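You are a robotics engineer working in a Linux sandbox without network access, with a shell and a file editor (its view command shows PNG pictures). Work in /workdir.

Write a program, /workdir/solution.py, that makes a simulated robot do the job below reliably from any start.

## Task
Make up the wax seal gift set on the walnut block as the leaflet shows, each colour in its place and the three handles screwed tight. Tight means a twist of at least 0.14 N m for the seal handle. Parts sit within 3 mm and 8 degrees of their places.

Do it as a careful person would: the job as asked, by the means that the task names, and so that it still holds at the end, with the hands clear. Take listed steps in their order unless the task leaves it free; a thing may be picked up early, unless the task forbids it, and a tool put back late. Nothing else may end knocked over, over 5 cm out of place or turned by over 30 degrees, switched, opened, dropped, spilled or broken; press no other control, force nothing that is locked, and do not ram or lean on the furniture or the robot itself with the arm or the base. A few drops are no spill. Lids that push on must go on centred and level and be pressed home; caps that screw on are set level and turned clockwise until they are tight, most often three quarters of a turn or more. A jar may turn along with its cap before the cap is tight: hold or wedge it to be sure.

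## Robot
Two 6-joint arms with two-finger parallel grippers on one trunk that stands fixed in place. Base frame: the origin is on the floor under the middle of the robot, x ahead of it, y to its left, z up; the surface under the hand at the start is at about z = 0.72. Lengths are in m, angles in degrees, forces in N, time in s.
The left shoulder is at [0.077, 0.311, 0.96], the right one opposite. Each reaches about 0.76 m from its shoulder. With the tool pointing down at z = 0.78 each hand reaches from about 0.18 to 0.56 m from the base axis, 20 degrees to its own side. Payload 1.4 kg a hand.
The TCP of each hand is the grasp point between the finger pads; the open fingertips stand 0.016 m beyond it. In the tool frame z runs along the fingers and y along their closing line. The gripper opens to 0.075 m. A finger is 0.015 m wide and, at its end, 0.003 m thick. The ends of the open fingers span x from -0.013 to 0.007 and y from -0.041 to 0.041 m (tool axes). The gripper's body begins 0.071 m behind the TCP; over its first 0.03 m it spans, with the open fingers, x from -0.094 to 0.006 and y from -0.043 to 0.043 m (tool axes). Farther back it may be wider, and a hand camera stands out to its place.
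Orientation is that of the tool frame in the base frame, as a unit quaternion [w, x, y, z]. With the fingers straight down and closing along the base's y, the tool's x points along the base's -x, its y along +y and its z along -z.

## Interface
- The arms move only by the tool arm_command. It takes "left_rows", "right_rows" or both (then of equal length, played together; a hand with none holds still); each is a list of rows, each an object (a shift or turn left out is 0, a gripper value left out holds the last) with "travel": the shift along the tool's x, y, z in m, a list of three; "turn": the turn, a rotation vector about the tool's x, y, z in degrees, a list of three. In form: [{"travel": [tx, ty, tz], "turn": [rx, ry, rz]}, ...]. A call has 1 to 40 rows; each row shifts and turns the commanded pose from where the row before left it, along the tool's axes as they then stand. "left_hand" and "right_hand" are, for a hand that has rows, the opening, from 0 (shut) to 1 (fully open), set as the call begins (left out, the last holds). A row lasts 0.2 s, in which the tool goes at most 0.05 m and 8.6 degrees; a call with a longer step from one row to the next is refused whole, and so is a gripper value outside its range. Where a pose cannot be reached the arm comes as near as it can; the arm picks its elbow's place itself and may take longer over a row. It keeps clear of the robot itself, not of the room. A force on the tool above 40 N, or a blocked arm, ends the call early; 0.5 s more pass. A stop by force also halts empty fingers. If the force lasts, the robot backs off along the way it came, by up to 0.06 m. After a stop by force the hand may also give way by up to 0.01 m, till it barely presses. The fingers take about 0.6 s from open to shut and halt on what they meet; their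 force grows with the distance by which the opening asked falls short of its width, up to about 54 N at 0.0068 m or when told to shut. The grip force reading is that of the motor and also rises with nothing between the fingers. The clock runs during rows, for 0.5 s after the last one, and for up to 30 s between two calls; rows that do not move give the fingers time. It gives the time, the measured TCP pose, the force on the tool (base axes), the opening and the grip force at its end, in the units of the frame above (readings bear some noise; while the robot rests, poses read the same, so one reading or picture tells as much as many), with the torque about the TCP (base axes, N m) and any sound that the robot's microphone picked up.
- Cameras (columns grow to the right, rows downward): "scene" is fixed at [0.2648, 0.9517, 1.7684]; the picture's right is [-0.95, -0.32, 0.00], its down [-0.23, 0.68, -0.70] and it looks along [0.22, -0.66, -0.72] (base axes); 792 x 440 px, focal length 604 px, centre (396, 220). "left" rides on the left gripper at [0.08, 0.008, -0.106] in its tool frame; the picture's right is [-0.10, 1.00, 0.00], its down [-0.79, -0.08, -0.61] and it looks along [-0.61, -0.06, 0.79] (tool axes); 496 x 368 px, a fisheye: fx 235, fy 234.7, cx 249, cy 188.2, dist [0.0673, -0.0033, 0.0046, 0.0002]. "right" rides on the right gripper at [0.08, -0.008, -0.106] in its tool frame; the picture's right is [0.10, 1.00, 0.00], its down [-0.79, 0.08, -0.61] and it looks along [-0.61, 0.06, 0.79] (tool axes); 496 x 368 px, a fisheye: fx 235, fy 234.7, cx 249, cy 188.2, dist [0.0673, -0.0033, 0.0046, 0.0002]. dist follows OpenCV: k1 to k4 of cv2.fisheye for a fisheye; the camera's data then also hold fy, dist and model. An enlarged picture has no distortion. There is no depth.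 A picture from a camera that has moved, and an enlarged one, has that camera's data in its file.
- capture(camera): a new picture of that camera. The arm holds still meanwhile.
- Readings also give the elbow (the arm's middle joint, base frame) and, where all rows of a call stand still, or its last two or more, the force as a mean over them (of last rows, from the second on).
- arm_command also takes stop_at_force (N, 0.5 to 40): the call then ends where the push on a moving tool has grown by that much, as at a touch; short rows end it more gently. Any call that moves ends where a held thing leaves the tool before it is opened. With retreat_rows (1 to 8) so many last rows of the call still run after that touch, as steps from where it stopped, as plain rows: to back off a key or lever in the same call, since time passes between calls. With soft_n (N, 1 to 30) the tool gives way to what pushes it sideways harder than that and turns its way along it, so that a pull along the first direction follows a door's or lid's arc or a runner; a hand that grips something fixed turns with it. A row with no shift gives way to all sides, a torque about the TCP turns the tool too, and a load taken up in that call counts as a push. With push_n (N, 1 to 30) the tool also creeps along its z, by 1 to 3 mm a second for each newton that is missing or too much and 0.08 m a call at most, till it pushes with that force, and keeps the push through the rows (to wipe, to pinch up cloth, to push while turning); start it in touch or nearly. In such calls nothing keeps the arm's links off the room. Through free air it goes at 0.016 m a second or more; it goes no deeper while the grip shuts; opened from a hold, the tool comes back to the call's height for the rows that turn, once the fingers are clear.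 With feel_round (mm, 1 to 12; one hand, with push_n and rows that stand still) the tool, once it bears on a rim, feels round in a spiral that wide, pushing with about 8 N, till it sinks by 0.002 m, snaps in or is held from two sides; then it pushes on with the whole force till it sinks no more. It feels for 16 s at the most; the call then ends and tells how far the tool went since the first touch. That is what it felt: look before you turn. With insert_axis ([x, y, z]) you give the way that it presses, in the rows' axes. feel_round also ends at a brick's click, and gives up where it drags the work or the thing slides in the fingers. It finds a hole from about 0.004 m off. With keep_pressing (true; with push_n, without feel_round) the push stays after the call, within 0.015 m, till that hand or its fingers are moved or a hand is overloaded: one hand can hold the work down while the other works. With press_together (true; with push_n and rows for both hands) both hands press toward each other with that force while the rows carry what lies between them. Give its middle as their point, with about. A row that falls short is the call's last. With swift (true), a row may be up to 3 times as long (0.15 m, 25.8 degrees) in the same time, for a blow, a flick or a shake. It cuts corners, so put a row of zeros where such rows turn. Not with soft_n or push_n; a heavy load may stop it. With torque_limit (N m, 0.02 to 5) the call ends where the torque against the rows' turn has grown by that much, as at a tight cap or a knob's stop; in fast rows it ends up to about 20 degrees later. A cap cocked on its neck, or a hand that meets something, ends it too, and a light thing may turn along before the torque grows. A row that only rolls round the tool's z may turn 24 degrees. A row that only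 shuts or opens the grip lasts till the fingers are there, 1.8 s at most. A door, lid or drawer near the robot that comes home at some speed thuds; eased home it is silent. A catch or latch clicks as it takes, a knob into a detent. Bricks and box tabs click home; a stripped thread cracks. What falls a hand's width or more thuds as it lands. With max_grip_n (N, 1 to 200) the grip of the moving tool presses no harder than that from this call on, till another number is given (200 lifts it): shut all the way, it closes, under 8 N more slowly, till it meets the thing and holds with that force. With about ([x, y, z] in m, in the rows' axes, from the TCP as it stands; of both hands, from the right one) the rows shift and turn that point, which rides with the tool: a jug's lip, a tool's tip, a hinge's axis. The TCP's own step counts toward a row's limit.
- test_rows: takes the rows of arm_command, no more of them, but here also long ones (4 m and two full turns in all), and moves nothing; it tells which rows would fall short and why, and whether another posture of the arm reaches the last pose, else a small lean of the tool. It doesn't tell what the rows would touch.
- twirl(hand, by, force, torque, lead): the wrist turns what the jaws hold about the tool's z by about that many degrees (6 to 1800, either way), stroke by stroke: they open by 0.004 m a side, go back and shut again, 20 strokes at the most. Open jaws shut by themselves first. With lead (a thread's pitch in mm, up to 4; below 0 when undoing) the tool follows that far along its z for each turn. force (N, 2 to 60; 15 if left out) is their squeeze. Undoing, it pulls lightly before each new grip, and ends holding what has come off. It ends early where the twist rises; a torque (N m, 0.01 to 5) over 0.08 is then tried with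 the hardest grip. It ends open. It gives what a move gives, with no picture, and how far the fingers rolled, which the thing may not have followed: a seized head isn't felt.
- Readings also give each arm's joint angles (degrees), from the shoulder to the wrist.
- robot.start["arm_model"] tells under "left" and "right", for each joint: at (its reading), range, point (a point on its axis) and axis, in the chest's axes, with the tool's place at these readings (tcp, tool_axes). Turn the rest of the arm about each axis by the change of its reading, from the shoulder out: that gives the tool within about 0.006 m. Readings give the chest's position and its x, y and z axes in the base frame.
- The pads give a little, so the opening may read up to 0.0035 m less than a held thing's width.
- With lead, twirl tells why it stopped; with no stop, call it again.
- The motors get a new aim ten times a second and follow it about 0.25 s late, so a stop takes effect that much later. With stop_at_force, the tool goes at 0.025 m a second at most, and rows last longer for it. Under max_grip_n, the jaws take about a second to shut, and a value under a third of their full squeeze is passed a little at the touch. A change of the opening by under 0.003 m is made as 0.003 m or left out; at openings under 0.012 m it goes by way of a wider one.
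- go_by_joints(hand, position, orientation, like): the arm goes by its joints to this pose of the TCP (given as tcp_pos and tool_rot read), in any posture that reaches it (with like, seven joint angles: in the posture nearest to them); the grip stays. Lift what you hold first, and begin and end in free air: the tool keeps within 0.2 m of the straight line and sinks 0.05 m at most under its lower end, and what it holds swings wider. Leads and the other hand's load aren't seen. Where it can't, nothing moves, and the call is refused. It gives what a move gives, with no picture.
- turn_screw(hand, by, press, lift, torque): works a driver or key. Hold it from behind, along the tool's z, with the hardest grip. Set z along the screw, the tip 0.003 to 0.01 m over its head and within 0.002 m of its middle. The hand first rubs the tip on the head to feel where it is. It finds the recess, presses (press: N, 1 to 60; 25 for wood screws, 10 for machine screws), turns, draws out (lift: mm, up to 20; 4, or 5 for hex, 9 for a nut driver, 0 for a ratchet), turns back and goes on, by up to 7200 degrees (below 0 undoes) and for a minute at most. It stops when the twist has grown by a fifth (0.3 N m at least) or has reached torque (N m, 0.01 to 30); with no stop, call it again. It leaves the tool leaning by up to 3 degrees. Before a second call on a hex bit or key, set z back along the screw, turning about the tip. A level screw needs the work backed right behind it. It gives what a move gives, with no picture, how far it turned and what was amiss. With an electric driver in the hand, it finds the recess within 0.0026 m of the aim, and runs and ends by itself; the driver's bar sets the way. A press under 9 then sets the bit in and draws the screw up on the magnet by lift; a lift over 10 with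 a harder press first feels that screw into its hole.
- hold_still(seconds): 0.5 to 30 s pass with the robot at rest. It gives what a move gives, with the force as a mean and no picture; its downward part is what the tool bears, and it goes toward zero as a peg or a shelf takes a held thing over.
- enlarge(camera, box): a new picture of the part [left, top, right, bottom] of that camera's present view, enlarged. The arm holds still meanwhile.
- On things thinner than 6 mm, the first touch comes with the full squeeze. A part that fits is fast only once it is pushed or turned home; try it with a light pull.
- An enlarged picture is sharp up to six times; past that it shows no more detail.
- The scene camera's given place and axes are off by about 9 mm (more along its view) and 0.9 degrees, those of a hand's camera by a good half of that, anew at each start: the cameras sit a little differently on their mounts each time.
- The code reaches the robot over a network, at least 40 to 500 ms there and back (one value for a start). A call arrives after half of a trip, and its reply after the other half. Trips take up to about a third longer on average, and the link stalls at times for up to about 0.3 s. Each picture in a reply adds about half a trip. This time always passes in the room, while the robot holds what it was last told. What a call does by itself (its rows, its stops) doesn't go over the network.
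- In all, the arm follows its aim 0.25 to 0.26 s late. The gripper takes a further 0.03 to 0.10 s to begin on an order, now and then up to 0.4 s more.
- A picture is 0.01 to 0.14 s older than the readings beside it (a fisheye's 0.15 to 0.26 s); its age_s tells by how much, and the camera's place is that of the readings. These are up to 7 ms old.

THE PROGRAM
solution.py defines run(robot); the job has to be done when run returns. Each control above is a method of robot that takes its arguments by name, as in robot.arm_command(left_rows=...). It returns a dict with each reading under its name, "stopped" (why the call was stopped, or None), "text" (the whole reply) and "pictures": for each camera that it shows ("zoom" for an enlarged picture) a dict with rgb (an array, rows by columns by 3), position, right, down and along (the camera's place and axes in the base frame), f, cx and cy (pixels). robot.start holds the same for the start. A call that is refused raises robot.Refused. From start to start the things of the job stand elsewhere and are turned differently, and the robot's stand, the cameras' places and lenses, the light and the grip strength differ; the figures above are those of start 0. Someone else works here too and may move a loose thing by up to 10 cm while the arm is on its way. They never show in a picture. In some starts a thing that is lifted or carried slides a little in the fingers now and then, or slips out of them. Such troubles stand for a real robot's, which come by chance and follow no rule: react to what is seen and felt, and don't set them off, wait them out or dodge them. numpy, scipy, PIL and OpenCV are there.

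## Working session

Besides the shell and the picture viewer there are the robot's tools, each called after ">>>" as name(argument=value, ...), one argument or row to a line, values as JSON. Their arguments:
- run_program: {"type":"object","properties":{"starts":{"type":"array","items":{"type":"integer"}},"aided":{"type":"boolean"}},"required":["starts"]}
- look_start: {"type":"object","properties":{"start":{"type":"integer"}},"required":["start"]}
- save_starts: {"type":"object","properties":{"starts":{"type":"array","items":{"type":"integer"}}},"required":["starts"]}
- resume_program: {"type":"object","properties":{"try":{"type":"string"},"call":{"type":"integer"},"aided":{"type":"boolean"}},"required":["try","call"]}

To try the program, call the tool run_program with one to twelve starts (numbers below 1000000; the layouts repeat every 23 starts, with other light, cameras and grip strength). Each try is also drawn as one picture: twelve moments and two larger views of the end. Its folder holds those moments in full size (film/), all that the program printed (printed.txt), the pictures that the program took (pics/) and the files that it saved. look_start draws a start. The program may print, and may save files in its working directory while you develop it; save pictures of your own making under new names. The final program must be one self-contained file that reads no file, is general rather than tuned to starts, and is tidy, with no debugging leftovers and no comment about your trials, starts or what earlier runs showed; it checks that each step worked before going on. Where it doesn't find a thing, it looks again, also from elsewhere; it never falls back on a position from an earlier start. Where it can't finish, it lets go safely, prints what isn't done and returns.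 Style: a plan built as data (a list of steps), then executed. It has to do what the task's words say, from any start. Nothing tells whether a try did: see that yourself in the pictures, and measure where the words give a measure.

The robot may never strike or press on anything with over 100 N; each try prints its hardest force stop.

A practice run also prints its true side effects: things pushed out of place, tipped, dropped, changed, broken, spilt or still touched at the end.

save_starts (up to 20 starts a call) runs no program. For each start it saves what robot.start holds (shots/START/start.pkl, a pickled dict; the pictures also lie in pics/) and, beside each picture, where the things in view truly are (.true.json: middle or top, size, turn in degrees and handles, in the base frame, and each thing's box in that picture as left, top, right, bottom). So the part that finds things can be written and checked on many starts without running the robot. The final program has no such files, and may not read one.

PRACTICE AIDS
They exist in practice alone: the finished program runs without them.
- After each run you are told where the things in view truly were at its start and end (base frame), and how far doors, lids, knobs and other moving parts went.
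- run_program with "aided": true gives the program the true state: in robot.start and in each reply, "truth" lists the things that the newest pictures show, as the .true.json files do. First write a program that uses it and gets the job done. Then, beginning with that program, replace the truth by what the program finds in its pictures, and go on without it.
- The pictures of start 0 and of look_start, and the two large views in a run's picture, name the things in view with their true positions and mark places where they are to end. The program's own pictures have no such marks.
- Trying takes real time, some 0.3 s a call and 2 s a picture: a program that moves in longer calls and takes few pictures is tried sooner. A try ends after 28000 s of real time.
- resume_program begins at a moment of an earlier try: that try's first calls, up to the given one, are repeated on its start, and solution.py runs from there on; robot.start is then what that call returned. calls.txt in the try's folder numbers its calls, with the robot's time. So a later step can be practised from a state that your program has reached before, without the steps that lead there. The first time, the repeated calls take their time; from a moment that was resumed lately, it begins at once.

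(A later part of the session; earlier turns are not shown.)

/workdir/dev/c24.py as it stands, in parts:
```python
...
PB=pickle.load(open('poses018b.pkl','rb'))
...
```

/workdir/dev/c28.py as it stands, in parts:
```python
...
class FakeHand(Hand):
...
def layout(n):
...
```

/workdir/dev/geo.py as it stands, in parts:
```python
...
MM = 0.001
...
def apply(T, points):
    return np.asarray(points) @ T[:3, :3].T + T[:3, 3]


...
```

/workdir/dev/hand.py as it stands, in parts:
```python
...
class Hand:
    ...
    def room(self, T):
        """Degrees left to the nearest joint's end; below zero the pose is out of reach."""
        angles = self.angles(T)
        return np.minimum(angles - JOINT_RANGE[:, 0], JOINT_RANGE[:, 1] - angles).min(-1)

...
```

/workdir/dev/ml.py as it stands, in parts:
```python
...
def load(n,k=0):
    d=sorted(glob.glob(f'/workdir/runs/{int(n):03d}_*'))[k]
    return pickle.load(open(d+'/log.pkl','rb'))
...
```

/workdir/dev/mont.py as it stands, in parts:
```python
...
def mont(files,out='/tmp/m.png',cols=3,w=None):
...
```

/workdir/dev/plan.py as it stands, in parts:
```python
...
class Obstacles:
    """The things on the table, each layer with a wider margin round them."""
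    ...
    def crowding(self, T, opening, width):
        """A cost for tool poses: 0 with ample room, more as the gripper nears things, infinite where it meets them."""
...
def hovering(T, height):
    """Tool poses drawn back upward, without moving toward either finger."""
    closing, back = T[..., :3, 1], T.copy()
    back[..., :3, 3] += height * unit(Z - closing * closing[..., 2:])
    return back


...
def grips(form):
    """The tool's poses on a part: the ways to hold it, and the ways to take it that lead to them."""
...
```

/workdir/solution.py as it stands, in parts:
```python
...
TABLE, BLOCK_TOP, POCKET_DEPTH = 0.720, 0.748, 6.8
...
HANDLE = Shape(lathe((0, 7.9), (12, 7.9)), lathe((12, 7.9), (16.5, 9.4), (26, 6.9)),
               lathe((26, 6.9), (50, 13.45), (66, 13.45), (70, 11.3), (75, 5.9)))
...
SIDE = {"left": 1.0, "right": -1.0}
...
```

```bash
cd /workdir/dev; cat see.py plan.py; cat c28.py; cat mk.sh rec.py
```

```text
# ---------------------------------------------------------------- finding things

Sighting = namedtuple("Sighting", "part pose score")
NEAREST = 0.02


def middle_of(part, T):
    return apply(T, part.form.shape.middle)


def attitude(form, up, yaw, middle=(0, 0, 0)):
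    """The pose of a part with its middle at a place and one of its directions pointing up."""
    return shift(middle) @ turn(Z * yaw) @ turn(swing(up, Z)) @ shift(-form.shape.middle)


def silhouette(view, things, size=None, corner=0, scale=1):
    mask = np.zeros(size or view.rgb.shape[:2], np.uint8)
    for shape, T in things:
        for solid in shape.solids:
            points = apply(T, solid.corners)
            if ((points - view.eye) @ view.pose[:3, 2]).min() < NEAREST:
                points = apply(T, spread(*solid.ends, 0.01)[0])
                points = points[(points - view.eye) @ view.pose[:3, 2] > NEAREST]
            if len(points):
                pixels = (view.pixels(points) - corner) * scale
                cv2.fillConvexPoly(mask, cv2.convexHull(np.int32(np.rint(8 * pixels))), 1, shift=3)
    return mask.astype(np.float32)


def grown(mask, pixels):
    disc = cv2.getStructuringElement(cv2.MORPH_ELLIPSE, (2 * int(abs(pixels) + 0.5) + 1,) * 2)
    return (cv2.dilate if pixels > 0 else cv2.erode)(mask, disc)


def search_block(view, middle):
    """The poses near a place at which pale pockets in a green frame match the picture best."""
    step, half, reach = 4, np.array([23, 37]), 85
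    pockets, top, border = np.zeros((3, *(2 * half[::-1] + 1)), np.float32)
    for place, outline in POCKETS.values():
        cv2.fillPoly(pockets, [np.int32(8 * ((outline(0) + place) / step + half))], 1, shift=3)
    cv2.fillPoly(top, [np.int32(rectangle(145, 255) / step + half)], 1)
    cv2.polylines(border, [np.int32(rectangle(162, 272) / step + half)], True, 1, 3)
    pattern = np.dstack([pockets / pockets.sum() - (top - pockets) / (top - pockets).sum(), border / border.sum()])
    signs = np.dstack([view.likeness("pale"), view.likeness("green")])
    grid = np.dstack(np.meshgrid(*[np.arange(-reach, reach + 1) * step * MM] * 2, [0]))
    found = []
    for pitch, yaw in product((-6, -3, 0, 3, 6), range(0, 360, 5)):
        T = turn(view.pose[:3, 0] * pitch, view.eye) @ shift(middle) @ turn(Z * yaw)
        pixels = view.pixels(apply(T, grid))
        score = cv2.matchTemplate(sample(signs, pixels) * view.shows(pixels)[..., None], pattern, cv2.TM_CCORR)
        _, best, _, (i, j) = cv2.minMaxLoc(score)
        found.append((best, T @ shift(grid[j + half[1], i + half[0]])))
    return [T for _, T in sorted(found, key=lambda f: -f[0])[:8]]


def guesses(view, form, spot, evidence):
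    """Poses near a spot at which a part, lying one way or another, covers the evidence well."""
    cell, inner, outer = form.shape.radius / 16, 22, 36
    scale, centre = length(spot - view.eye) / view.f / cell, view.pixels(spot)
    pixels = centre + np.dstack(np.meshgrid(*[np.arange(-outer, outer + 1)] * 2)) / scale
    patch = sample(evidence, pixels) * view.shows(pixels, 0)
    sight, tries, kept = unit(spot - view.eye), [], []
    for up, yaw in product(form.rests + form.leanings, range(0, 360, form.yaw_step)):
        T = attitude(form, up, yaw, spot)
        mask = silhouette(view, [(form.skin, T)], (2 * inner + 1,) * 2, centre - inner / scale, scale)
        _, cover, _, place = cv2.minMaxLoc(cv2.matchTemplate(patch, mask, cv2.TM_CCORR))
        tries.append((cover * form.usual(T) ** 0.5, T, place))
    tries.sort(key=lambda t: -t[0])
    for cover, T, place in tries:
        if len(kept) == form.guesses or cover < 0.7 * tries[0][0]:
            break
        if all(form.apart(T, other) > 20 for other in kept):
            ray = view.rays(centre + (np.array(place) + inner - outer) / scale)
            kept.append(shift(view.eye + ray * ((spot - view.eye) @ sight) / (ray @ sight) - spot) @ T)
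    return kept


def landed(view, part, T):
    """The poses along the line of sight at which a part touches the ground, the nearest to the given one first."""
    sight = unit(middle_of(part, T) - view.eye)
    ahead = FOOTING.landings(apply(T, part.form.shape.surface), sight, np.arange(-80, 80, 0.5) * MM)
    return [shift(sight * d) @ T for d in sorted(ahead, key=abs)] or [T]


def judge(view, part, T, like, clear, blockers):
    """Fits a part to the picture and rates how well its edges, its colour and its footing agree."""
    form, sight = part.form, middle_of(part, T) - view.eye
    distance, sight = length(sight), unit(sight)
    level = np.ptp(GROUND.heights[GROUND.cells(apply(T, form.shape.surface))]) < MM
    tilt = 2 if level and form.lean(T) < 1 else 8
    slack = (3 + 25 * distance * length(sight[:2]) / abs(sight[2])) / abs(sight[2])
    span = max(4.0, 3 * MM * view.f / distance)
    outline = None if part.colour == "white" else np.maximum(like, view.likeness("gold"))
    T, edges = fit(view, form.shape, T, [tilt, tilt, 8], 2.5 * np.eye(3) + np.outer(sight, sight) * slack / 2,
                   blockers, outline, span)
    mask = silhouette(view, [(form.skin, T)])
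    beside = grown(mask, span) * (1 - grown(silhouette(view, [(form.shape, T)]), 1))
    covered = (mask * like).sum()
    colour = covered / (covered + (mask * (1 - like) * clear).sum() + (beside * like).sum() + 1)
    whole = min(1, 1.3 * covered / (mask.sum() + 1)) * view.shows(view.pixels(apply(T, form.shape.corners))).mean()
    resting = landed(view, part, T)[0]
    footing = 0.5 + 0.5 / (1 + (length(resting[:3, 3] - T[:3, 3]) / MM / slack / 2) ** 2)
    footing *= np.interp(form.lean(T), [4, 10], [1, 0.7 if level else 1])
    return Sighting(part, resting, edges * colour * np.sqrt(whole) * footing * form.usual(T))


def colour_map(view, colour):
    """How much each pixel looks like a part of this colour, given what of the fixture lies behind it."""
    like = view.likeness(colour)
    if colour == "green":
        rim = silhouette(view, [(Shape(FRAME), HERE)]) * (1 - silhouette(view, [(Shape(BLOCK), HERE)]))
        return like * (1 - 0.5 * grown(rim, 4))
    if colour == "white":
        return like * (1 - 0.5 * grown(silhouette(view, [(FLOORS, HERE)]), 5))
    if colour == "gold":
        dull = np.clip(6 * (view.tone[..., 2] - 0.3), 0, 1) * (abs(view.tone[..., 1] - 0.35) < 0.3)
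        return np.maximum(like, dull * (1 - grown(silhouette(view, [(FIXTURE, HERE)]), 4)))
    return like


def detect(view, parts, blockers):
    """The parts that show in a picture."""
    found, blockers = [], list(blockers)
    taken = grown(silhouette(view, blockers), 2)
    for colour in dict.fromkeys(part.colour for part in parts):
        like = colour_map(view, colour) * (1 - taken)
        left = grown(grown(np.uint8(like > 0.6), -3), 3)
        while left.any():
            _, labels, stats, centres = cv2.connectedComponentsWithStats(left)
            blob = 1 + stats[1:, cv2.CC_STAT_AREA].argmax()
            ray = view.rays(centres[blob])
            distance = min(GROUND.landings((view.eye - 8 * MM * Z)[None], ray, np.arange(0.04, 1, MM)), default=1)
            spot, area = view.eye + distance * ray, stats[blob, cv2.CC_STAT_AREA] * (distance / view.f / MM) ** 2
            best = None
            if 50 < area < 4000 and -0.34 < spot[0] < 0.3 and abs(spot[1]) < 0.56:
                clear = 1 - taken
                sightings = [judge(view, part, T, like, clear, blockers + [(RAISED, HERE)])
                             for part in parts if part.colour == colour and area > 0.12 * (part.form.shape.radius / MM) ** 2
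                             for guess in guesses(view, part.form, spot, like - (1 - like) * clear)
                             for T in landed(view, part, guess)]
                best = max(sightings, key=lambda s: s.score, default=None)
            if best and best.score > 0.15:
                found.append(best)
                blockers.append((best.part.form.shape, best.pose))
                mask = grown(silhouette(view, blockers[-1:]), MM * view.f / distance)
                taken, like = np.maximum(taken, mask), like * (1 - mask)
                left = grown(grown(left * np.uint8(1 - mask), -3), 3)
            else:
                left[labels == blob] = 0
    return found


def localise(view, tool, blockers):
    """The tool's pose as the fixture in a picture tells it, and how well the edges agree."""
    coarse, middle = 6, view.rays(view.centre)
    distance = min(length(view.on_level(view.centre, TABLE) - view.eye), 0.5)
    reach = int(0.045 / distance * view.f / coarse)
    signs = np.dstack([np.clip(5 * (view.tone[..., 1] - 0.13), 0, 1), view.likeness("green")])
    signs = (2 * signs - 1) * (1 - silhouette(view, blockers))[..., None]
    signs = cv2.resize(signs, None, fx=1 / coarse, fy=1 / coarse, interpolation=cv2.INTER_AREA)

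    def agreement(T, reach):
        size = tuple(n + 2 * reach for n in signs.shape[:2])
        board, rim, block, floors = (silhouette(view, [(shape, T)], size, (0.5 - reach) * coarse, 1 / coarse)
                                     for shape in (FIXTURE, Shape(FRAME), Shape(BLOCK), FLOORS))
        expected = np.dstack([board - rim * (1 - block) - floors, rim * (1 - block)])
        return cv2.matchTemplate(2 * expected - 1, signs, cv2.TM_CCORR) / signs.size

    pale, wrist, tries = view.likeness("pale"), apply(tool, WRIST), []
    away = np.dstack(np.meshgrid(*[np.arange(reach, -reach - 1, -1)] * 2))
    j, i = np.unravel_index((agreement(HERE, reach) - 0.03 * (length(away) / reach) ** 2).argmax(), away.shape[:2])
    travel = distance * (view.rays(view.centre + coarse * away[j, i]) - middle)
    lever = view.eye + distance * middle - wrist
    for start in (HERE, shift(travel), turn(swing(lever, lever + travel), wrist)):
        T, score = fit(view, FIXTURE, start, 2, 5, blockers, pale, 14, expected=HERE, pivot=wrist)
        tries.append((score + 3 * agreement(T, 0).item() - 0.01 * length(turn_of(T)), inv(T) @ tool, score))
    return max(tries, key=lambda t: t[0])[1:]


# ---------------------------------------------------------------- planning

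MARGINS = (0, 1, 3, 7, 14)
NARROW_GAP = 3 * MM
HOVER = 45 * MM
SET_DOWN = 4.0


def gripper_points():
    """Points on the gripper, their margins' grades, and how far each moves along y with the opening and the grip."""
    rows = []
    for shape, side in ((FINGERS[-1], -0.5), (FINGERS[1], 0.5), (BODY, 0)):
        grade = 1 + (shape.surface[:, 2] < 4 * MM) + (shape.surface[:, 2] < -25 * MM)
        cells = np.round(shape.surface / np.array([0, 3.5, 7, 18])[grade, None] / MM)
        for i in np.unique(np.c_[cells, grade], axis=0, return_index=True)[1]:
            rows += [(*shape.surface[i], grade[i], side, 0)] + [(*shape.surface[i], 1, 0, side)] * int(grade[i] == 1)
    return np.array(rows)


GRIPPER = gripper_points()


class Obstacles:
    """The things on the table, each layer with a wider margin round them."""

    def __init__(self, things):
        self.relief = Relief(things, GROUND.heights)
        self.layers = np.array([self.relief.widened(mm).heights + mm * MM for mm in MARGINS])

    def touches(self, points, layer, allowed=0.0):
        return (points[..., 2] + allowed < self.layers[(layer, *self.relief.cells(points))]).any(-1)

    def crowding(self, T, opening, width):
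        """A cost for tool poses: 0 with ample room, more as the gripper nears things, infinite where it meets them."""
        points = GRIPPER[:, :3] + Y * (np.outer(opening, GRIPPER[:, 4]) + np.outer(width, GRIPPER[:, 5]))[..., None]
        points = points @ T[:, :3, :3].transpose(0, 2, 1) + T[:, None, :3, 3]
        grade = GRIPPER[:, 3].astype(int)
        near_leaflet = (points[..., 0] - 0.4 * (points[..., 2] - TABLE) - 0.15).max(1).clip(0, 0.1)
        return np.where(self.touches(points, 0, 0.5 * MM), np.inf,
                        3 * self.touches(points, grade) + 0.7 * self.touches(points, grade + 1) + 10 * near_leaflet)

    def effort(self, hand, poses, opening, width):
        """A cost for tool poses that also counts how hard they are to reach."""
        T = poses.reshape(-1, 4, 4)
        opening, width = (np.broadcast_to(v, poses.shape[:-2]).ravel() for v in (opening, width))
        cost = np.full(len(T), np.inf)
        open_to = np.flatnonzero((T[:, 2, :3] @ BODY.corners.T).min(1) + T[:, 2, 3] > TABLE)
        room = np.minimum(hand.room(T[open_to]), hand.room(hovering(T[open_to], HOVER)) + 3)
        open_to, room = open_to[room > 7], room[room > 7]
        cost[open_to] = np.interp(room, [7, 12, 20, 45], [4, 2, 0.6, 0]) + T[open_to, 2, 1] ** 2
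        for i in np.array_split(open_to, len(open_to) // 500 + 1):
            cost[i] += self.crowding(T[i], opening[i], width[i])
        return cost.reshape(poses.shape[:-2])

    def is_free(self, spot, radius):
        low, high = (self.relief.cells(spot + d) for d in (-radius, radius))
        return self.relief.heights[low[0]:high[0], low[1]:high[1]].max() < TABLE + MM


def hovering(T, height):
    """Tool poses drawn back upward, without moving toward either finger."""
    closing, back = T[..., :3, 1], T.copy()
    back[..., :3, 3] += height * unit(Z - closing * closing[..., 2:])
    return back


@cache
def grips(form):
    """The tool's poses on a part: the ways to hold it, and the ways to take it that lead to them."""
    holds, takes, finger = [], [], FINGERS[1].surface
    for pinch in form.pinches:
        for lean in pinch.angles:
            local = tool_pose([0, 0, 0], 0, lean) @ shift(np.array([2, 0, -7] if pinch.depth is None else [-0.5, 0, -12.5]) * MM)
            if pinch.depth is not None:
                x, _, z = apply(local, finger).T
                local = shift(-Z * (z[abs(x) < 13 * MM].min() + pinch.depth * MM)) @ local
            width, cost = pinch.width * MM, pinch.cost + (pinch.depth is not None) * ((lean - 15) / 75) ** 2
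            ways = [(0, pinch.gap * MM, 0), (0, NARROW_GAP, 0.8)]
            ways += [(skew, NARROW_GAP + abs(skew) / 8 * MM, abs(skew) / 8) for skew in (-24, -12, 12, 24) if pinch.yields]
            for skew, gap, extra in ways:
                askew = turn(X * skew, -Z * (pinch.depth or 0) * MM / 2)
                takes.append((pinch.place @ askew @ local, width + 2 * gap, cost + extra, len(holds)))
            holds.append((pinch.place @ local, width, cost))
    return [np.array(column) for column in zip(*holds)], [np.array(column) for column in zip(*takes)]


Take = namedtuple("Take", "hand grip hold opening width cost")


class Route:
    """How a part gets to its goal: straight, or by being set down on the table and taken anew."""

    def __init__(self, form, goal, hands, obstacles):
        self.form, self.goal, self.hands, self.obstacles = form, goal, hands, obstacles
        (self.holds, self.widths, self.hold_costs), self.takes = grips(form)

    def placing(self, hand, poses, holds, widths):
        """The cost of each hold on the part at each pose, for each of its turns."""
        tools = poses[..., None, None, :, :] @ self.form.turns[:, None] @ holds
        return self.obstacles.effort(hand, tools, widths + 2 * NARROW_GAP, widths)

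    @cached_property
    def stops(self):
        """Poses in which to let go over free spots of the table; the first of each row is where the part settles."""
        form, stops = self.form, []
        for y in (-0.3, -0.15, 0, 0.15, 0.3):
            spots = [np.array([x, y + aside, 0]) for x in (-0.2, -0.25) for aside in (0, 0.04, -0.04)]
            spot = next((s for s in spots if self.obstacles.is_free(s, form.shape.radius + 0.025)), None)
            for up, yaw in product(form.rests[:form.stable] if spot is not None else [], range(0, 360, 20)):
                T = attitude(form, up, yaw, spot)
                if all(form.apart(T, row[0]) > 5 or length(T[:2, 3] - row[0][:2, 3]) > 0.1 for row in stops[-36:]):
                    row = [T @ turn(tip * (up is form.rests[0]), form.shape.middle) for tip in [0 * X] + form.tips]
                    stops.append([shift(Z * (TABLE + (3 if i else 0.5) * MM - apply(P, form.shape.corners)[:, 2].min())) @ P
                                  for i, P in enumerate(row)])
        return np.array(stops).reshape(-1, 1 + len(form.tips), 4, 4)

    def letting_go(self, hand, holds, widths):
        tipped = (np.arange(self.stops.shape[1]) > 0)[:, None, None]
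        return self.placing(hand, self.stops, holds, widths) + tipped + SET_DOWN

    @cached_property
    def direct(self):
        return {hand: self.placing(hand, self.goal, self.holds, self.widths).min(0) for hand in self.hands}

    @cached_property
    def onward(self):
        """The cost that remains from each hold, and from each stop."""
        letting = {hand: self.letting_go(hand, self.holds, self.widths).min(2) for hand in self.hands}
        from_hold = dict(self.direct)
        for _ in range(3):
            from_stop = np.min([(letting[hand][:, 0] - SET_DOWN + self.hold_costs + from_hold[hand]).min(1)
                                for hand in self.hands], 0)
            for hand in self.hands:
                by_stop = (letting[hand].min(1) + from_stop[:, None]).min(0, initial=np.inf)
                from_hold[hand] = np.minimum(self.direct[hand], by_stop)
        return from_hold, from_stop

    def take(self, T, surcharge):
        """The best way to take the part where it lies. surcharge adds to the cost of a hand's poses."""
        poses, openings, costs, hold = self.takes
        on_part = self.form.turns[:, None] @ poses
        taking = {hand: self.obstacles.effort(hand, T @ on_part, openings, self.widths[hold]) + costs
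                  + surcharge(hand, T @ on_part) for hand in self.hands}

        def best(remaining):
            hand = min(self.hands, key=lambda h: (taking[h] + remaining[h][hold]).min())
            total = taking[hand] + remaining[hand][hold]
            k, i = np.unravel_index(total.argmin(), total.shape)
            return Take(hand, on_part[k, i], self.form.turns[k] @ self.holds[hold[i]], openings[i], self.widths[hold[i]], total[k, i])

        take = best(self.direct)
        return take if take.cost < SET_DOWN + 1.5 else best(self.onward[0])

    def put(self, hand, hold, width, anywhere=False):
        """Where to bring the part as it is held: a pose or None, and whether that is the goal."""
        holds, widths = hold[None], np.array([width])
        at_goal = self.placing(hand, self.goal, holds, widths)[:, 0] + (np.inf if anywhere else 0)
        best = at_goal.min(), self.goal @ self.form.turns[at_goal.argmin()], True
        if best[0] > SET_DOWN + 1 and len(self.stops):
            total = self.letting_go(hand, holds, widths)[..., 0] + self.onward[1].clip(0, 50)[:, None, None]
            stop, tip, k = np.unravel_index(total.argmin(), total.shape)
            best = min(best, (total.min(), self.stops[stop, tip] @ self.form.turns[k], False), key=lambda b: b[0])
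        return best[1] if best[0] < np.inf else None, best[2]
from c24 import *
class FakeHand(Hand):
    def __init__(s,name,B): s.name=name; s.base=inv(B); s.error=(np.zeros(3),np.zeros(3))
GOALS={'red stick':'slot 1','green stick':'slot 2','blue stick':'slot 3','purple stick':'slot 4','tea light':'round pocket','triangular die':'triangular pocket','square die':'square pocket','hexagonal die':'hexagonal pocket','yellow handle':'triangular pocket','teal handle':'square pocket','pink handle':'hexagonal pocket'}
def layout(n):
    TR=data(n)[1]; best={}
    for f in ('close','survey'):
        for m,i,t,S in pickle.load(open('/tmp/det_%s.pkl'%f,'rb')):
            if m!=n: continue
            for name,T,s in S:
                c=middle_of(PARTS[name],T); key,tc,tilt=min(TR,key=lambda x:length(x[1]-c))
                if key not in name or length(tc-c)>.02: continue
                mt=angle(T[:3,2],Z)
                if key=='stick':
                    if tilt==90 and abs(mt-90)>45: T=T@turn(X*90,STICK.shape.middle); mt=90
                    mt=min(mt,180-mt)
                s-=abs(mt-tilt)/50+length(tc-c)*10
                T=shift(-Z*GROUND.widened(-1).gap(apply(T,PARTS[name].form.shape.surface)).min().clip(-.003,.003))@T
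                if s>best.get(name,(-9,))[0]: best[name]=(s,T)
    return {k:v[1] for k,v in best.items()}
def one(n):
    B=PB[n][1]; hands=[FakeHand(h,B) for h in SIDE]; W=layout(n); out='%d:'%n
    for name,pocket in GOALS.items():
        if name not in W: out+=' MISSING '+name; continue
        part=PARTS[name]; goal=shift(np.r_[POCKETS[pocket][0],-6.8+21*('handle' in name)]*MM); T=W.pop(name); t=time.time()
        R=Route(part.form,goal,hands,Obstacles([(PARTS[k].form.shape,v) for k,v in W.items()])); s=''
        for _ in range(4):
            k=R.take(T,lambda h,T:0); G=T@k.grip
            s+='%s%.1f(w%d%s l%d r%d)'%(k.hand.name[0],k.cost if k.cost<99 else 99,k.width*1000,'' if np.allclose(k.grip,k.hold) else ' skew%d'%length(offset(k.grip,k.hold)[0]),angle(G[:3,2],-Z),k.hand.room(G))
            if k.cost==np.inf: break
            T,final=R.put(k.hand,k.hold,k.width)
            if final or T is None: break
            T=min(R.stops[:,0],key=lambda P:length(middle_of(part,P)-middle_of(part,T))*1000+part.form.apart(P,T)); s+='>'
        if '>' in s or 'skew' in s or k.cost>3: out+='\n   %s %s %.0fs'%(name,s,time.time()-t)
        W[name]=goal
    return out
if __name__=='__main__':
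    for o in Pool(2).map(one,range(12)): print(o)
#!/bin/bash
cd /workdir/dev; cat "$@" > ../solution.py

import pickle, time
np.set_printoptions(precision=2, suppress=True, linewidth=200)
LOG = []
TRUTH = {}
class Recorder:
    def __init__(s, robot):
        s.robot, s.start, s.Refused = robot, robot.start, robot.Refused
        s.note(robot.start)
        if "left" not in s.start.get("pictures", {}):
            s.start = s.hold_still(seconds=.5)
            s.start["pictures"] = {n: s.capture(camera=n)["pictures"][n] for n in SIDE}
    def note(s, r):
        if "truth" in r:
            new = [t for t in r["truth"] if "size" in t]
            TRUTH["now"] = new
            old = TRUTH.get("all", [])
            TRUTH["all"] = new + [o for o in old if not any(n["name"] == o["name"] and length(np.subtract(n["centre"], o["centre"])) < 0.012 for n in new)]
    def __getattr__(s, k):
        def call(**a):
            r = getattr(s.robot, k)(**a); s.note(r); TRUTH["calls"] = TRUTH.get("calls", 0) + 1
            return r
        return call
_enlarge = Hand.enlarge
def _logged(self, window):
    v = _enlarge(self, window)
    LOG.append(dict(hand=self.name, pic=dict(rgb=v.rgb, f=v.f, cx=v.centre[0] + .5, cy=v.centre[1] + .5), pose=v.pose, tool=self.pose, reading=self.reading, mount=self.mount, width=self.width, truth=TRUTH.get("now"), call=TRUTH.get("calls"), joints=self.read("joint angles")))
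    v.index = len(LOG) - 1
    return v
Hand.enlarge = _logged
def save(): pickle.dump(LOG, open("log.pkl", "wb"))
def truth(name): return [t for t in TRUTH["now"] if name in t["name"]]
def known(name): return [t for t in TRUTH["all"] if name in t["name"]]
```

View /workdir/start0/pics/000_scene.png

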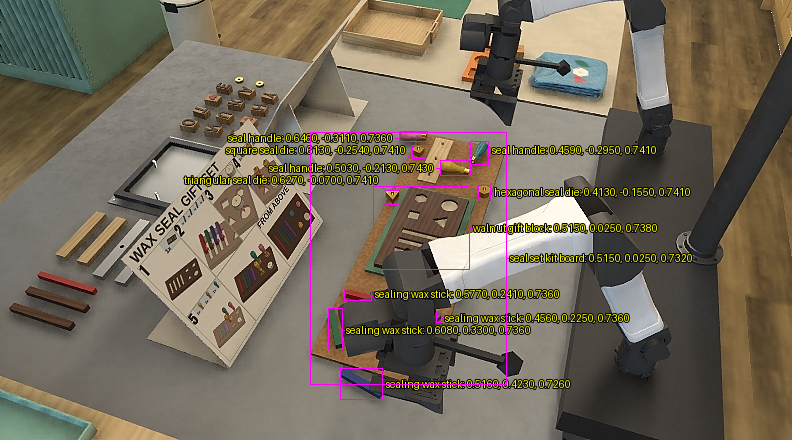

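```bash
cd /workdir/dev; cat c24.py lib.py dbg.py mont.py am.py sv.py; cat e8.py e10.py xl.py; ls ../runs ../shots
```

```text
from sv import *
import time
from multiprocessing import Pool
cv2.setNumThreads(1)
PB=pickle.load(open('poses018b.pkl','rb'))
KEY={'sealing wax stick':'stick','tea light':'tea light','seal handle':'handle','triangular seal die':'triangular die','square seal die':'square die','hexagonal seal die':'hexagonal die'}
def data(n):
    L=SL(n); P,B=PB[n]
    for l,(t,p,q) in zip(L,P): l['tool'],l['pose']=t,p
    return L,[(KEY[t['name']],np.array(t['centre'])-B[:3,3],t['tilt']) for t in L[0]['all'] if t['name'] in KEY and t['centre'][0]<.8]
def blk(l): return [(FINGERS[s],l['tool']@shift(s*Y*l['width']/2)) for s in (-1,1)]
def one(n):
    L,TR=data(n); out=[]
    for i,l in enumerate(L):
        if not l['tag'].startswith(sys.argv[1]): continue
        v=LV(l); t=time.time(); S=detect(v,list(PARTS.values()),blk(l)); t=time.time()-t
        out.append((n,i,t,[(s.part.name,s.pose,s.score) for s in S]))
    return out
if __name__=='__main__':
    R=sum(Pool(2).map(one,range(12)),[]); pickle.dump(R,open('/tmp/det_%s.pkl'%sys.argv[1],'wb'))
import os
for _f in ('geo','vis','things','hand','see','plan','dbg'): exec(open('/workdir/dev/'+_f+'.py').read())
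from ml import *
np.set_printoptions(precision=2,suppress=True,linewidth=200)
def LV(l): return View(l['pic'],l['pose'])
def loadrun(name): return pickle.load(open(glob.glob(f'/workdir/runs/{name}*/log.pkl')[0],'rb'))
def overlay(view,items,k=1,blockers=()):
    im=cv2.resize(view.rgb,None,fx=k,fy=k,interpolation=cv2.INTER_CUBIC) if k!=1 else view.rgb.copy()
    for shape,T,col in items:
        P,_,o=shape.edges(apply(inv(T),view.eye),max(0.6*MM,5*length(T[:3,3]-view.eye)/view.f)); P=apply(T,P)
        hid=view.hidden(P,blockers)
        for p,oo in zip(view.pixels(P[~hid]),o[~hid]):
            if abs(p).max()<3000:
                q=((p+.5)*k-.5).round().astype(int); im[max(q[1],0):max(q[1]+1+(k>1),0),max(q[0],0):max(q[0]+1+(k>1),0)]=col if oo else (255,255,255)
    return im
def pic_pose(p): return frame(np.array([p[k] for k in ("right","down","along")]).T,p["position"])
def read_pose(r, h):
    q = r[h + "_tool_rot"]
    return frame(Rotation.from_quat([q[1], q[2], q[3], q[0]]).as_matrix(), r[h + "_tcp_pos"])
import sys
from PIL import Image, ImageDraw
def mont(files,out='/tmp/m.png',cols=3,w=None):
    ims=[Image.open(f).convert('RGB') if isinstance(f,str) else Image.fromarray(f) for f in files]
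    if w: ims=[i.resize((w,int(i.height*w/i.width)),Image.LANCZOS) for i in ims]
    W=max(i.width for i in ims); H=max(i.height for i in ims)
    cols=min(cols,len(ims)); rows=(len(ims)+cols-1)//cols
    m=Image.new('RGB',(W*cols,H*rows))
    for k,i in enumerate(ims):
        m.paste(i,((k%cols)*W,(k//cols)*H))
        ImageDraw.Draw(m).text(((k%cols)*W+3,(k//cols)*H+3),files[k].split('/')[-1] if isinstance(files[k],str) else str(k),fill=(255,255,0))
    m.save(out)
if __name__=='__main__':
    import glob
    d=glob.glob(f'/workdir/runs/{int(sys.argv[1]):03d}_*')[0]
    fs=[]
    for a in sys.argv[2].split(','):
        fs+=sorted(glob.glob(f'{d}/pics/{int(a):03d}_*.png'))
    mont(fs,cols=int(sys.argv[3]) if len(sys.argv)>3 else 3,w=int(sys.argv[4]) if len(sys.argv)>4 else None,out=sys.argv[5] if len(sys.argv)>5 else '/tmp/m.png')
import sys,glob
from mont import mont
d=sorted(glob.glob(f'/workdir/runs/{int(sys.argv[1]):03d}_*'))[int(sys.argv[5]) if len(sys.argv)>5 else 0]
f=sorted(glob.glob(d+'/a*.png'),key=lambda s:int(s.split('/a')[-1][:-4]))
print(len(f)); f=[f[int(i)] for i in sys.argv[2].split(',')]
mont(f,cols=int(sys.argv[3]) if len(sys.argv)>3 else 3,w=int(sys.argv[4]) if len(sys.argv)>4 else None)
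from lib import *
import sys
def SL(n): return pickle.load(open(f'/workdir/runs/018_start{n}/log.pkl','rb'))
if __name__=='__main__':
    L=SL(sys.argv[1]); mont([l['pic']['rgb'] for l in L if any(l['tag'].startswith(t) for t in sys.argv[2].split(','))],cols=int(sys.argv[3]),w=int(sys.argv[4]))

def run(robot):
    try: trial(Recorder(robot))
    finally: save()
def trial(robot):
    h=Hand(robot,"right"); h.mount=shift(-np.array([-5.91,-.45,1.38])*MM)@h.mount
    h.error=np.array([-0.52,-5.47,2.46]),np.array([-0.45,1.43,7.17])*MM
    B=shift([.515,.025,BLOCK_TOP]); die=B@shift(np.r_[POCKETS['square'][0],-POCKET_DEPTH]*MM); c=die[:3,3]
    P=shift([.551,-.0145,.7614])
    def see(tag):
        v=h.look(np.r_[around(SQUARE,die,.003),around(SQUARE,shift(Z*.015)@die,0)]); snap(v,[],'a%d'%v.index)
        print(tag,'t %.0f'%h.reply['time_s'],(apply(h.pose,[-.003,0,.005])-c)*1000,'F',h.read('contact_force'),'M',h.read('wrist_torque'),h.reply['stopped'] or '',tr('handle',c)[:3],tr('square seal',c)[:3])
    G=h.pose; down=(-Z@G[:3,:3]).tolist()
    for s in range(18):
        A=h.pose
        st=h.follow([turn(-Z*a,c)@A for a in np.arange(5,86,5)],torque_limit=.25,push_n=4,insert_axis=down); see('turned')
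        if s==0 or st: print(h.reply['text'][:300] if s else '')
        if st: break
        h.follow([],opening=.04,rest=1)
        h.follow([turn(-Z*a,c)@G for a in np.arange(77,-1,-7.7)]); reach(h,G,tries=1)
        h.follow([],opening=0,rest=2,max_grip_n=30)

def run(robot):
    try: trial(Recorder(robot))
    finally: save()
def trial(robot):
    H={n:Hand(robot,n) for n in SIDE}
    robot.capture(camera='scene')
    c=known('walnut'); y0=c[0]['centre'][1] if c else 0.025
    def go(h,p,d,tag):
        T=next(h.vantages(np.array(p),d)); h.follow(h.arc(h.pose,T),rest=0); v=h.enlarge([149,0,349,200]); LOG[-1]['tag']=tag; LOG[-1]['aim']=p
    def park(h): h.follow(h.arc(h.pose,tool_pose([.3,.44*SIDE[h.name],.95])),rest=0)
    for h in H.values(): park(h); calibrate(h); LOG[-1]['tag']='cal'
    for h in H.values():
        s=SIDE[h.name]
        go(h,[.54,.025+.03*s,.745],.42,'block')
        c=known('walnut'); y0=c[0]['centre'][1] if c else y0
        for x,y in ((.64,.13),(.64,.39),(.37,.39),(.37,.13)): go(h,[x,y0+s*y,.735],.36,'survey')
        P=[t for t in TRUTH['all'] if any(k in t['name'] for k in ('seal die','wax stick','tea light','seal handle')) and t['centre'][0]<.8 and t['centre'][1]*s>0]
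        for t in sorted(P,key=lambda t:t['centre'][1]): go(h,t['centre'],.22,'close '+t['name'])
        park(h)
    LOG[0]['all']=TRUTH['all']

# experiment helpers
def pairshape(w): return Shape(*[Solid(s.corners+side*Y*w/2) for side in (-1,1) for s in FINGERS[side].solids])
def calibrate(h):
    v=h.enlarge([149,130,349,330]); tool=h.pose
    like=np.clip((np.percentile(v.tone[...,0],85)-0.35-v.tone[...,0])/0.4,0,1)
    sh=pairshape(h.width)
    T,q=max((fit(v,sh,tool@shift(np.array(d)*MM),[.2,.2,.2,6,6,6],like,[(Shape(box((-90,-80,-101),(8,80,-35))),tool)],span=14,axes=tool[:3,:3],expected=tool) for d in ((0,0,0),(5,0,0),(-5,0,0),(0,5,0),(0,-5,0))),key=lambda b:b[1])
    T=T@shift(Z*.9*MM); E=inv(tool)@T; print('cal',h.name,E[:3,3]*1000,turn_of(E),round(q,2))
    h.mount=inv(T)@v.pose
BOX=np.array([[x,y,0] for x in (-.075,.075) for y in (-.13,.13)])
def pale(v): return np.clip((v.tone[...,0]-np.percentile(v.tone[...,0],25)-0.15)/0.5,0,1)
def relocate(h,B,v=None,wide=False,others=()):
    if v is None: v=h.look(apply(B,BOX))
    tool=h.pose; bl=h.blockers()+list(others); like=pale(v)
    starts=[np.zeros(3)]+([s*3*a for a in (X,Y,Z) for s in (-1,1)]+[3*(s*X+t*Y) for s in (-1,1) for t in (-1,1)] if wide else [])
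    T,q=max((fit(v,BLOCK,turn(d,tool[:3,3])@B,[3,3,3,8,8,8] if wide else [1,1,1,4,4,4],like,bl,span=16 if wide else 12) for d in starts),key=lambda b:b[1])
    new=B@inv(T)@tool; r,p=offset(tool,new)
    if q>0.4:
        h.error=offset(h.reading,new); v.pose=new@h.mount
    print('  block q %.2f'%q,'change',r,p*1000,'error',h.error[0],h.error[1]*1000)
    return v
def reach(h,T,tol=0.8*MM,tries=3,step=0.04,**o):
    for i in range(tries):
        st=h.move(T,step,**o); r,p=offset(h.pose,T)
        if st or (length(p)<tol and length(r)<0.7): break
    if st: print('STOP',st)
def state(h,tag=''):
    print(tag,'t',h.reply['time_s'],'w %.1f'%(h.width*1000),'g',h.read('finger_force'),'F',h.read('contact_force'),'M',h.read('wrist_torque'),h.reply['stopped'] or '')
def hue_like(v,colour,tol=0.45):
    return np.exp(-0.5*(length(v.tone[...,1:]-np.float32(colour))/tol)**2).astype(np.float32)
def around(shape,T,m=0.008):
    c=apply(T,shape.corners); return np.concatenate([c+m*d for d in (X,-X,Y,-Y,Z,-Z)])
def heading_to(h,p): return np.degrees(np.arctan2(p[1]-.3*SIDE[h.name],p[0]-.06))
def show(tag,T): print(tag,T[:3,3]*1000,'rot',turn_of(T))
def snap(v,items,name):
    from PIL import Image
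    Image.fromarray(overlay(v,items)).save(name+'.png')

def fit_handle(h,P,wide=False,tag='',leeway=[4,4,.01,4,4,4],span=20,blockers=()):
    v=h.look(around(HANDLE,P,.012 if wide else .005)); c=apply(P,[0,0,.0375])
    starts=[turn(Z*k,c)@P for k in (range(0,360,20) if wide else [0])]
    T,q=max((fit(v,HANDLE,S,leeway,None,h.blockers()+list(blockers),span=span,axes=S[:3,:3]) for S in starts),key=lambda b:b[1])
    snap(v,[(HANDLE,T,(0,255,0))],'a%d'%v.index); print(tag,'handle q %.2f'%q,'foot',T[:3,3]*1000,'axis',T[:3,2])
    return T
def tr(name,near):
    t=min(truth(name),key=lambda t:length(np.subtract(t['centre'],near)),default=None)
    return t and (t['centre'],t['yaw'],t['tilt'],t['foot_top_z'])
../runs:
002_start1
003_start1
004_start1
005_start1
006_start4
007_start0
007_start24
007_start26
007_start31
008_start26
010_start0
011_start0
011_start1
012_start0
013_start0
014_start0
015_start0
016_start0
017_start0
018_start0
018_start1
018_start10
018_start11
018_start2
018_start3
018_start4
018_start5
018_start6
018_start7
018_start8
018_start9

../shots:
0
1
10
11
2
23
25
27
28
29
3
30
32
33
34
4
46
47
48
49
5
50
51
52
53
54
55
56
6
7
8
9
```

```bash
cd /workdir/dev; cat > c29.py <<'E'
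from c28 import *
for n in range(12):
    B=PB[n][1]; hands=[FakeHand(h,B) for h in SIDE]; W=layout(n)
    for name in ('yellow handle','teal handle','pink handle'):
        if name not in W: continue
        T=W[name]; c=apply(T,58*MM*Z)
        if c[0]<0.08: continue
        ob=Obstacles([(PARTS[k].form.shape,v) for k,v in W.items() if k!=name and 'handle' in k])
        (holds,widths,hc),(poses,openings,costs,hold)=grips(HANDLE)
        G=(T@HANDLE.turns[:,None]@poses).reshape(-1,4,4); op=np.tile(openings,36); w=np.tile(widths[hold],36)
        h=hands[1]; room=h.room(G); up=(G[:,2,:3]@BODY.corners.T).min(1)+G[:,2,3]>TABLE
        cr=np.full(len(G),np.inf); i=np.flatnonzero(up); cr[i]=ob.crowding(G[i],op[i],w[i])
        ok=cr<np.inf
        print(n,name,'block',B[:2,3],'bulb',c*1000,'axis',T[:3,2],'best room: above table %.0f, free %.0f'%(room[up].max(),room[ok].max() if ok.any() else -99), 'hover %.0f'%h.room(hovering(G[ok],HOVER)).max())
E
OMP_NUM_THREADS=1 python3 c29.py
```

```text
0 pink handle block [0.52 0.03] bulb [ 152.74 -335.09  -13.78] axis [ 0.99  0.05 -0.1 ] best room: above table 55, free 44 hover 43
2 teal handle block [0.52 0.07] bulb [ 165.46 -254.22  -13.96] axis [ 0.85  0.53 -0.05] best room: above table 50, free 31 hover 30
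2 pink handle block [0.52 0.07] bulb [ 114.66 -366.04   -3.84] axis [-0.93  0.24  0.28] best room: above table 64, free 64 hover 71
3 yellow handle block [0.52 0.12] bulb [160.11 -69.33 -14.33] axis [0.6  0.8  0.02] best room: above table -9, free -21 hover -20
4 teal handle block [ 0.52 -0.07] bulb [ 153.   -207.35  -12.35] axis [ 0.21 -0.97  0.13] best room: above table 48, free 25 hover 35
5 teal handle block [ 0.52 -0.07] bulb [  89.37 -241.66   -4.19] axis [ 0.07 -0.99  0.12] best room: above table 52, free 46 hover 46
7 teal handle block [ 0.52 -0.03] bulb [ 144.3  -256.97  -13.34] axis [ 0.98 -0.01 -0.17] best room: above table 55, free 55 hover 57
7 pink handle block [ 0.52 -0.03] bulb [ 141.52 -107.37   -6.91] axis [ 0.7  -0.71  0.07] best room: above table 54, free 54 hover 59
9 yellow handle block [0.52 0.03] bulb [219.69 -58.   -11.2 ] axis [-0.18  0.97  0.16] best room: above table 31, free -28 hover -17
10 teal handle block [0.52 0.12] bulb [  90.14 -423.25  -11.49] axis [0.79 0.59 0.15] best room: above table 67, free 67 hover 73
10 pink handle block [0.52 0.12] bulb [ 206.16 -137.73  -12.49] axis [0.27 0.95 0.13] best room: above table 11, free -14 hover -8
11 yellow handle block [0.56 0.12] bulb [ 172.18 -205.51  -13.63] axis [0.25 0.96 0.11] best room: above table 27, free -32 hover -27
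```

```bash
cd /workdir/dev; cat ml.py; cat > c30.py <<'E'
from c28 import *
import json
for n in range(12):
    print('layout',n,'run018 end:',[np.round(t['centre'],3).tolist() for t in SL(n)[0]['all'] if t['name']=='seal handle' and t['centre'][0]>.62 and t['centre'][0]<.85])
    for s in (n,n+23,n+46):
        seen=[]
        for f in glob.glob(f'/workdir/shots/{s}/pics/*.true.json'):
            J=json.load(open(f)); J=J if isinstance(J,list) else J.get('things',J)
            for t in J:
                if t['name']=='seal handle' and .62<t['centre'][0]<.85 and t['centre'] not in [x[0] for x in seen]: seen.append((t['centre'],t['yaw']))
        if seen: print('    start',s,seen)
E
OMP_NUM_THREADS=1 python3 c30.py
```

```text
import sys,glob,pickle
from mont import mont
def load(n,k=0):
    d=sorted(glob.glob(f'/workdir/runs/{int(n):03d}_*'))[k]
    return pickle.load(open(d+'/log.pkl','rb'))
if __name__=='__main__':
    L=load(sys.argv[1])
    idx=[int(a) for a in sys.argv[2].split(',')]
    mont([L[i]['pic']['rgb'] for i in idx],cols=int(sys.argv[3]) if len(sys.argv)>3 else 3,w=int(sys.argv[4]) if len(sys.argv)>4 else None,out=sys.argv[5] if len(sys.argv)>5 else '/tmp/m.png')
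layout 0 run018 end: [[0.646, -0.311, 0.736]]
    start 0 [([0.646, -0.311, 0.736], 4.0)]
    start 23 [([0.646, -0.311, 0.736], 4.0)]
    start 46 [([0.646, -0.311, 0.736], 4.0)]
layout 1 run018 end: []
layout 2 run018 end: [[0.662, -0.19, 0.735], [0.648, -0.296, 0.738]]
    start 2 [([0.662, -0.19, 0.735], 126.0), ([0.648, -0.296, 0.738], -75.0)]
    start 25 [([0.662, -0.19, 0.735], 126.0), ([0.648, -0.296, 0.738], -75.0)]
    start 48 [([0.662, -0.19, 0.735], 126.0), ([0.648, -0.296, 0.738], -75.0)]
layout 3 run018 end: [[0.66, 0.041, 0.734]]
    start 3 [([0.66, 0.041, 0.734], -43.0)]
    start 49 [([0.66, 0.041, 0.734], -43.0)]
layout 4 run018 end: [[0.663, -0.263, 0.732]]
    start 4 [([0.663, -0.263, 0.732], 16.0)]
    start 27 [([0.663, -0.263, 0.732], 16.0)]
    start 50 [([0.663, -0.263, 0.732], 16.0)]
layout 5 run018 end: []
layout 6 run018 end: []
layout 7 run018 end: [[0.638, -0.282, 0.738], [0.645, -0.118, 0.736]]
    start 7 [([0.638, -0.282, 0.738], 88.0), ([0.645, -0.118, 0.736], 19.0)]
    start 30 [([0.638, -0.282, 0.738], 88.0), ([0.645, -0.118, 0.736], 19.0)]
    start 53 [([0.638, -0.282, 0.738], 88.0), ([0.645, -0.118, 0.736], 19.0)]
layout 8 run018 end: []
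layout 9 run018 end: [[0.737, -0.053, 0.732]]
    start 9 [([0.737, -0.053, 0.732], 7.0)]
    start 32 [([0.737, -0.053, 0.732], 7.0)]
    start 55 [([0.737, -0.053, 0.732], 7.0)]
layout 10 run018 end: [[0.714, -0.033, 0.732]]
    start 10 [([0.714, -0.033, 0.732], -99.0)]
    start 33 [([0.714, -0.033, 0.732], -99.0)]
    start 56 [([0.714, -0.033, 0.732], -99.0)]
layout 11 run018 end: [[0.73, -0.101, 0.732]]
    start 11 [([0.73, -0.101, 0.732], 48.0)]
    start 34 [([0.73, -0.101, 0.732], 48.0)]
```

```bash
cd /workdir/dev; cat > c31.py <<'E'
from c28 import *
from PIL import Image
ims=[]
for n in (3,9,10,11):
    im=Image.open(f'/workdir/shots/{n}/pics/000_scene.png').convert('RGB')
    ims.append(np.array(im.crop((250,90,560,330)).resize((775,600),Image.LANCZOS)))
mont(ims,cols=2)
E
python3 c31.py
```

```text
(no output)
```

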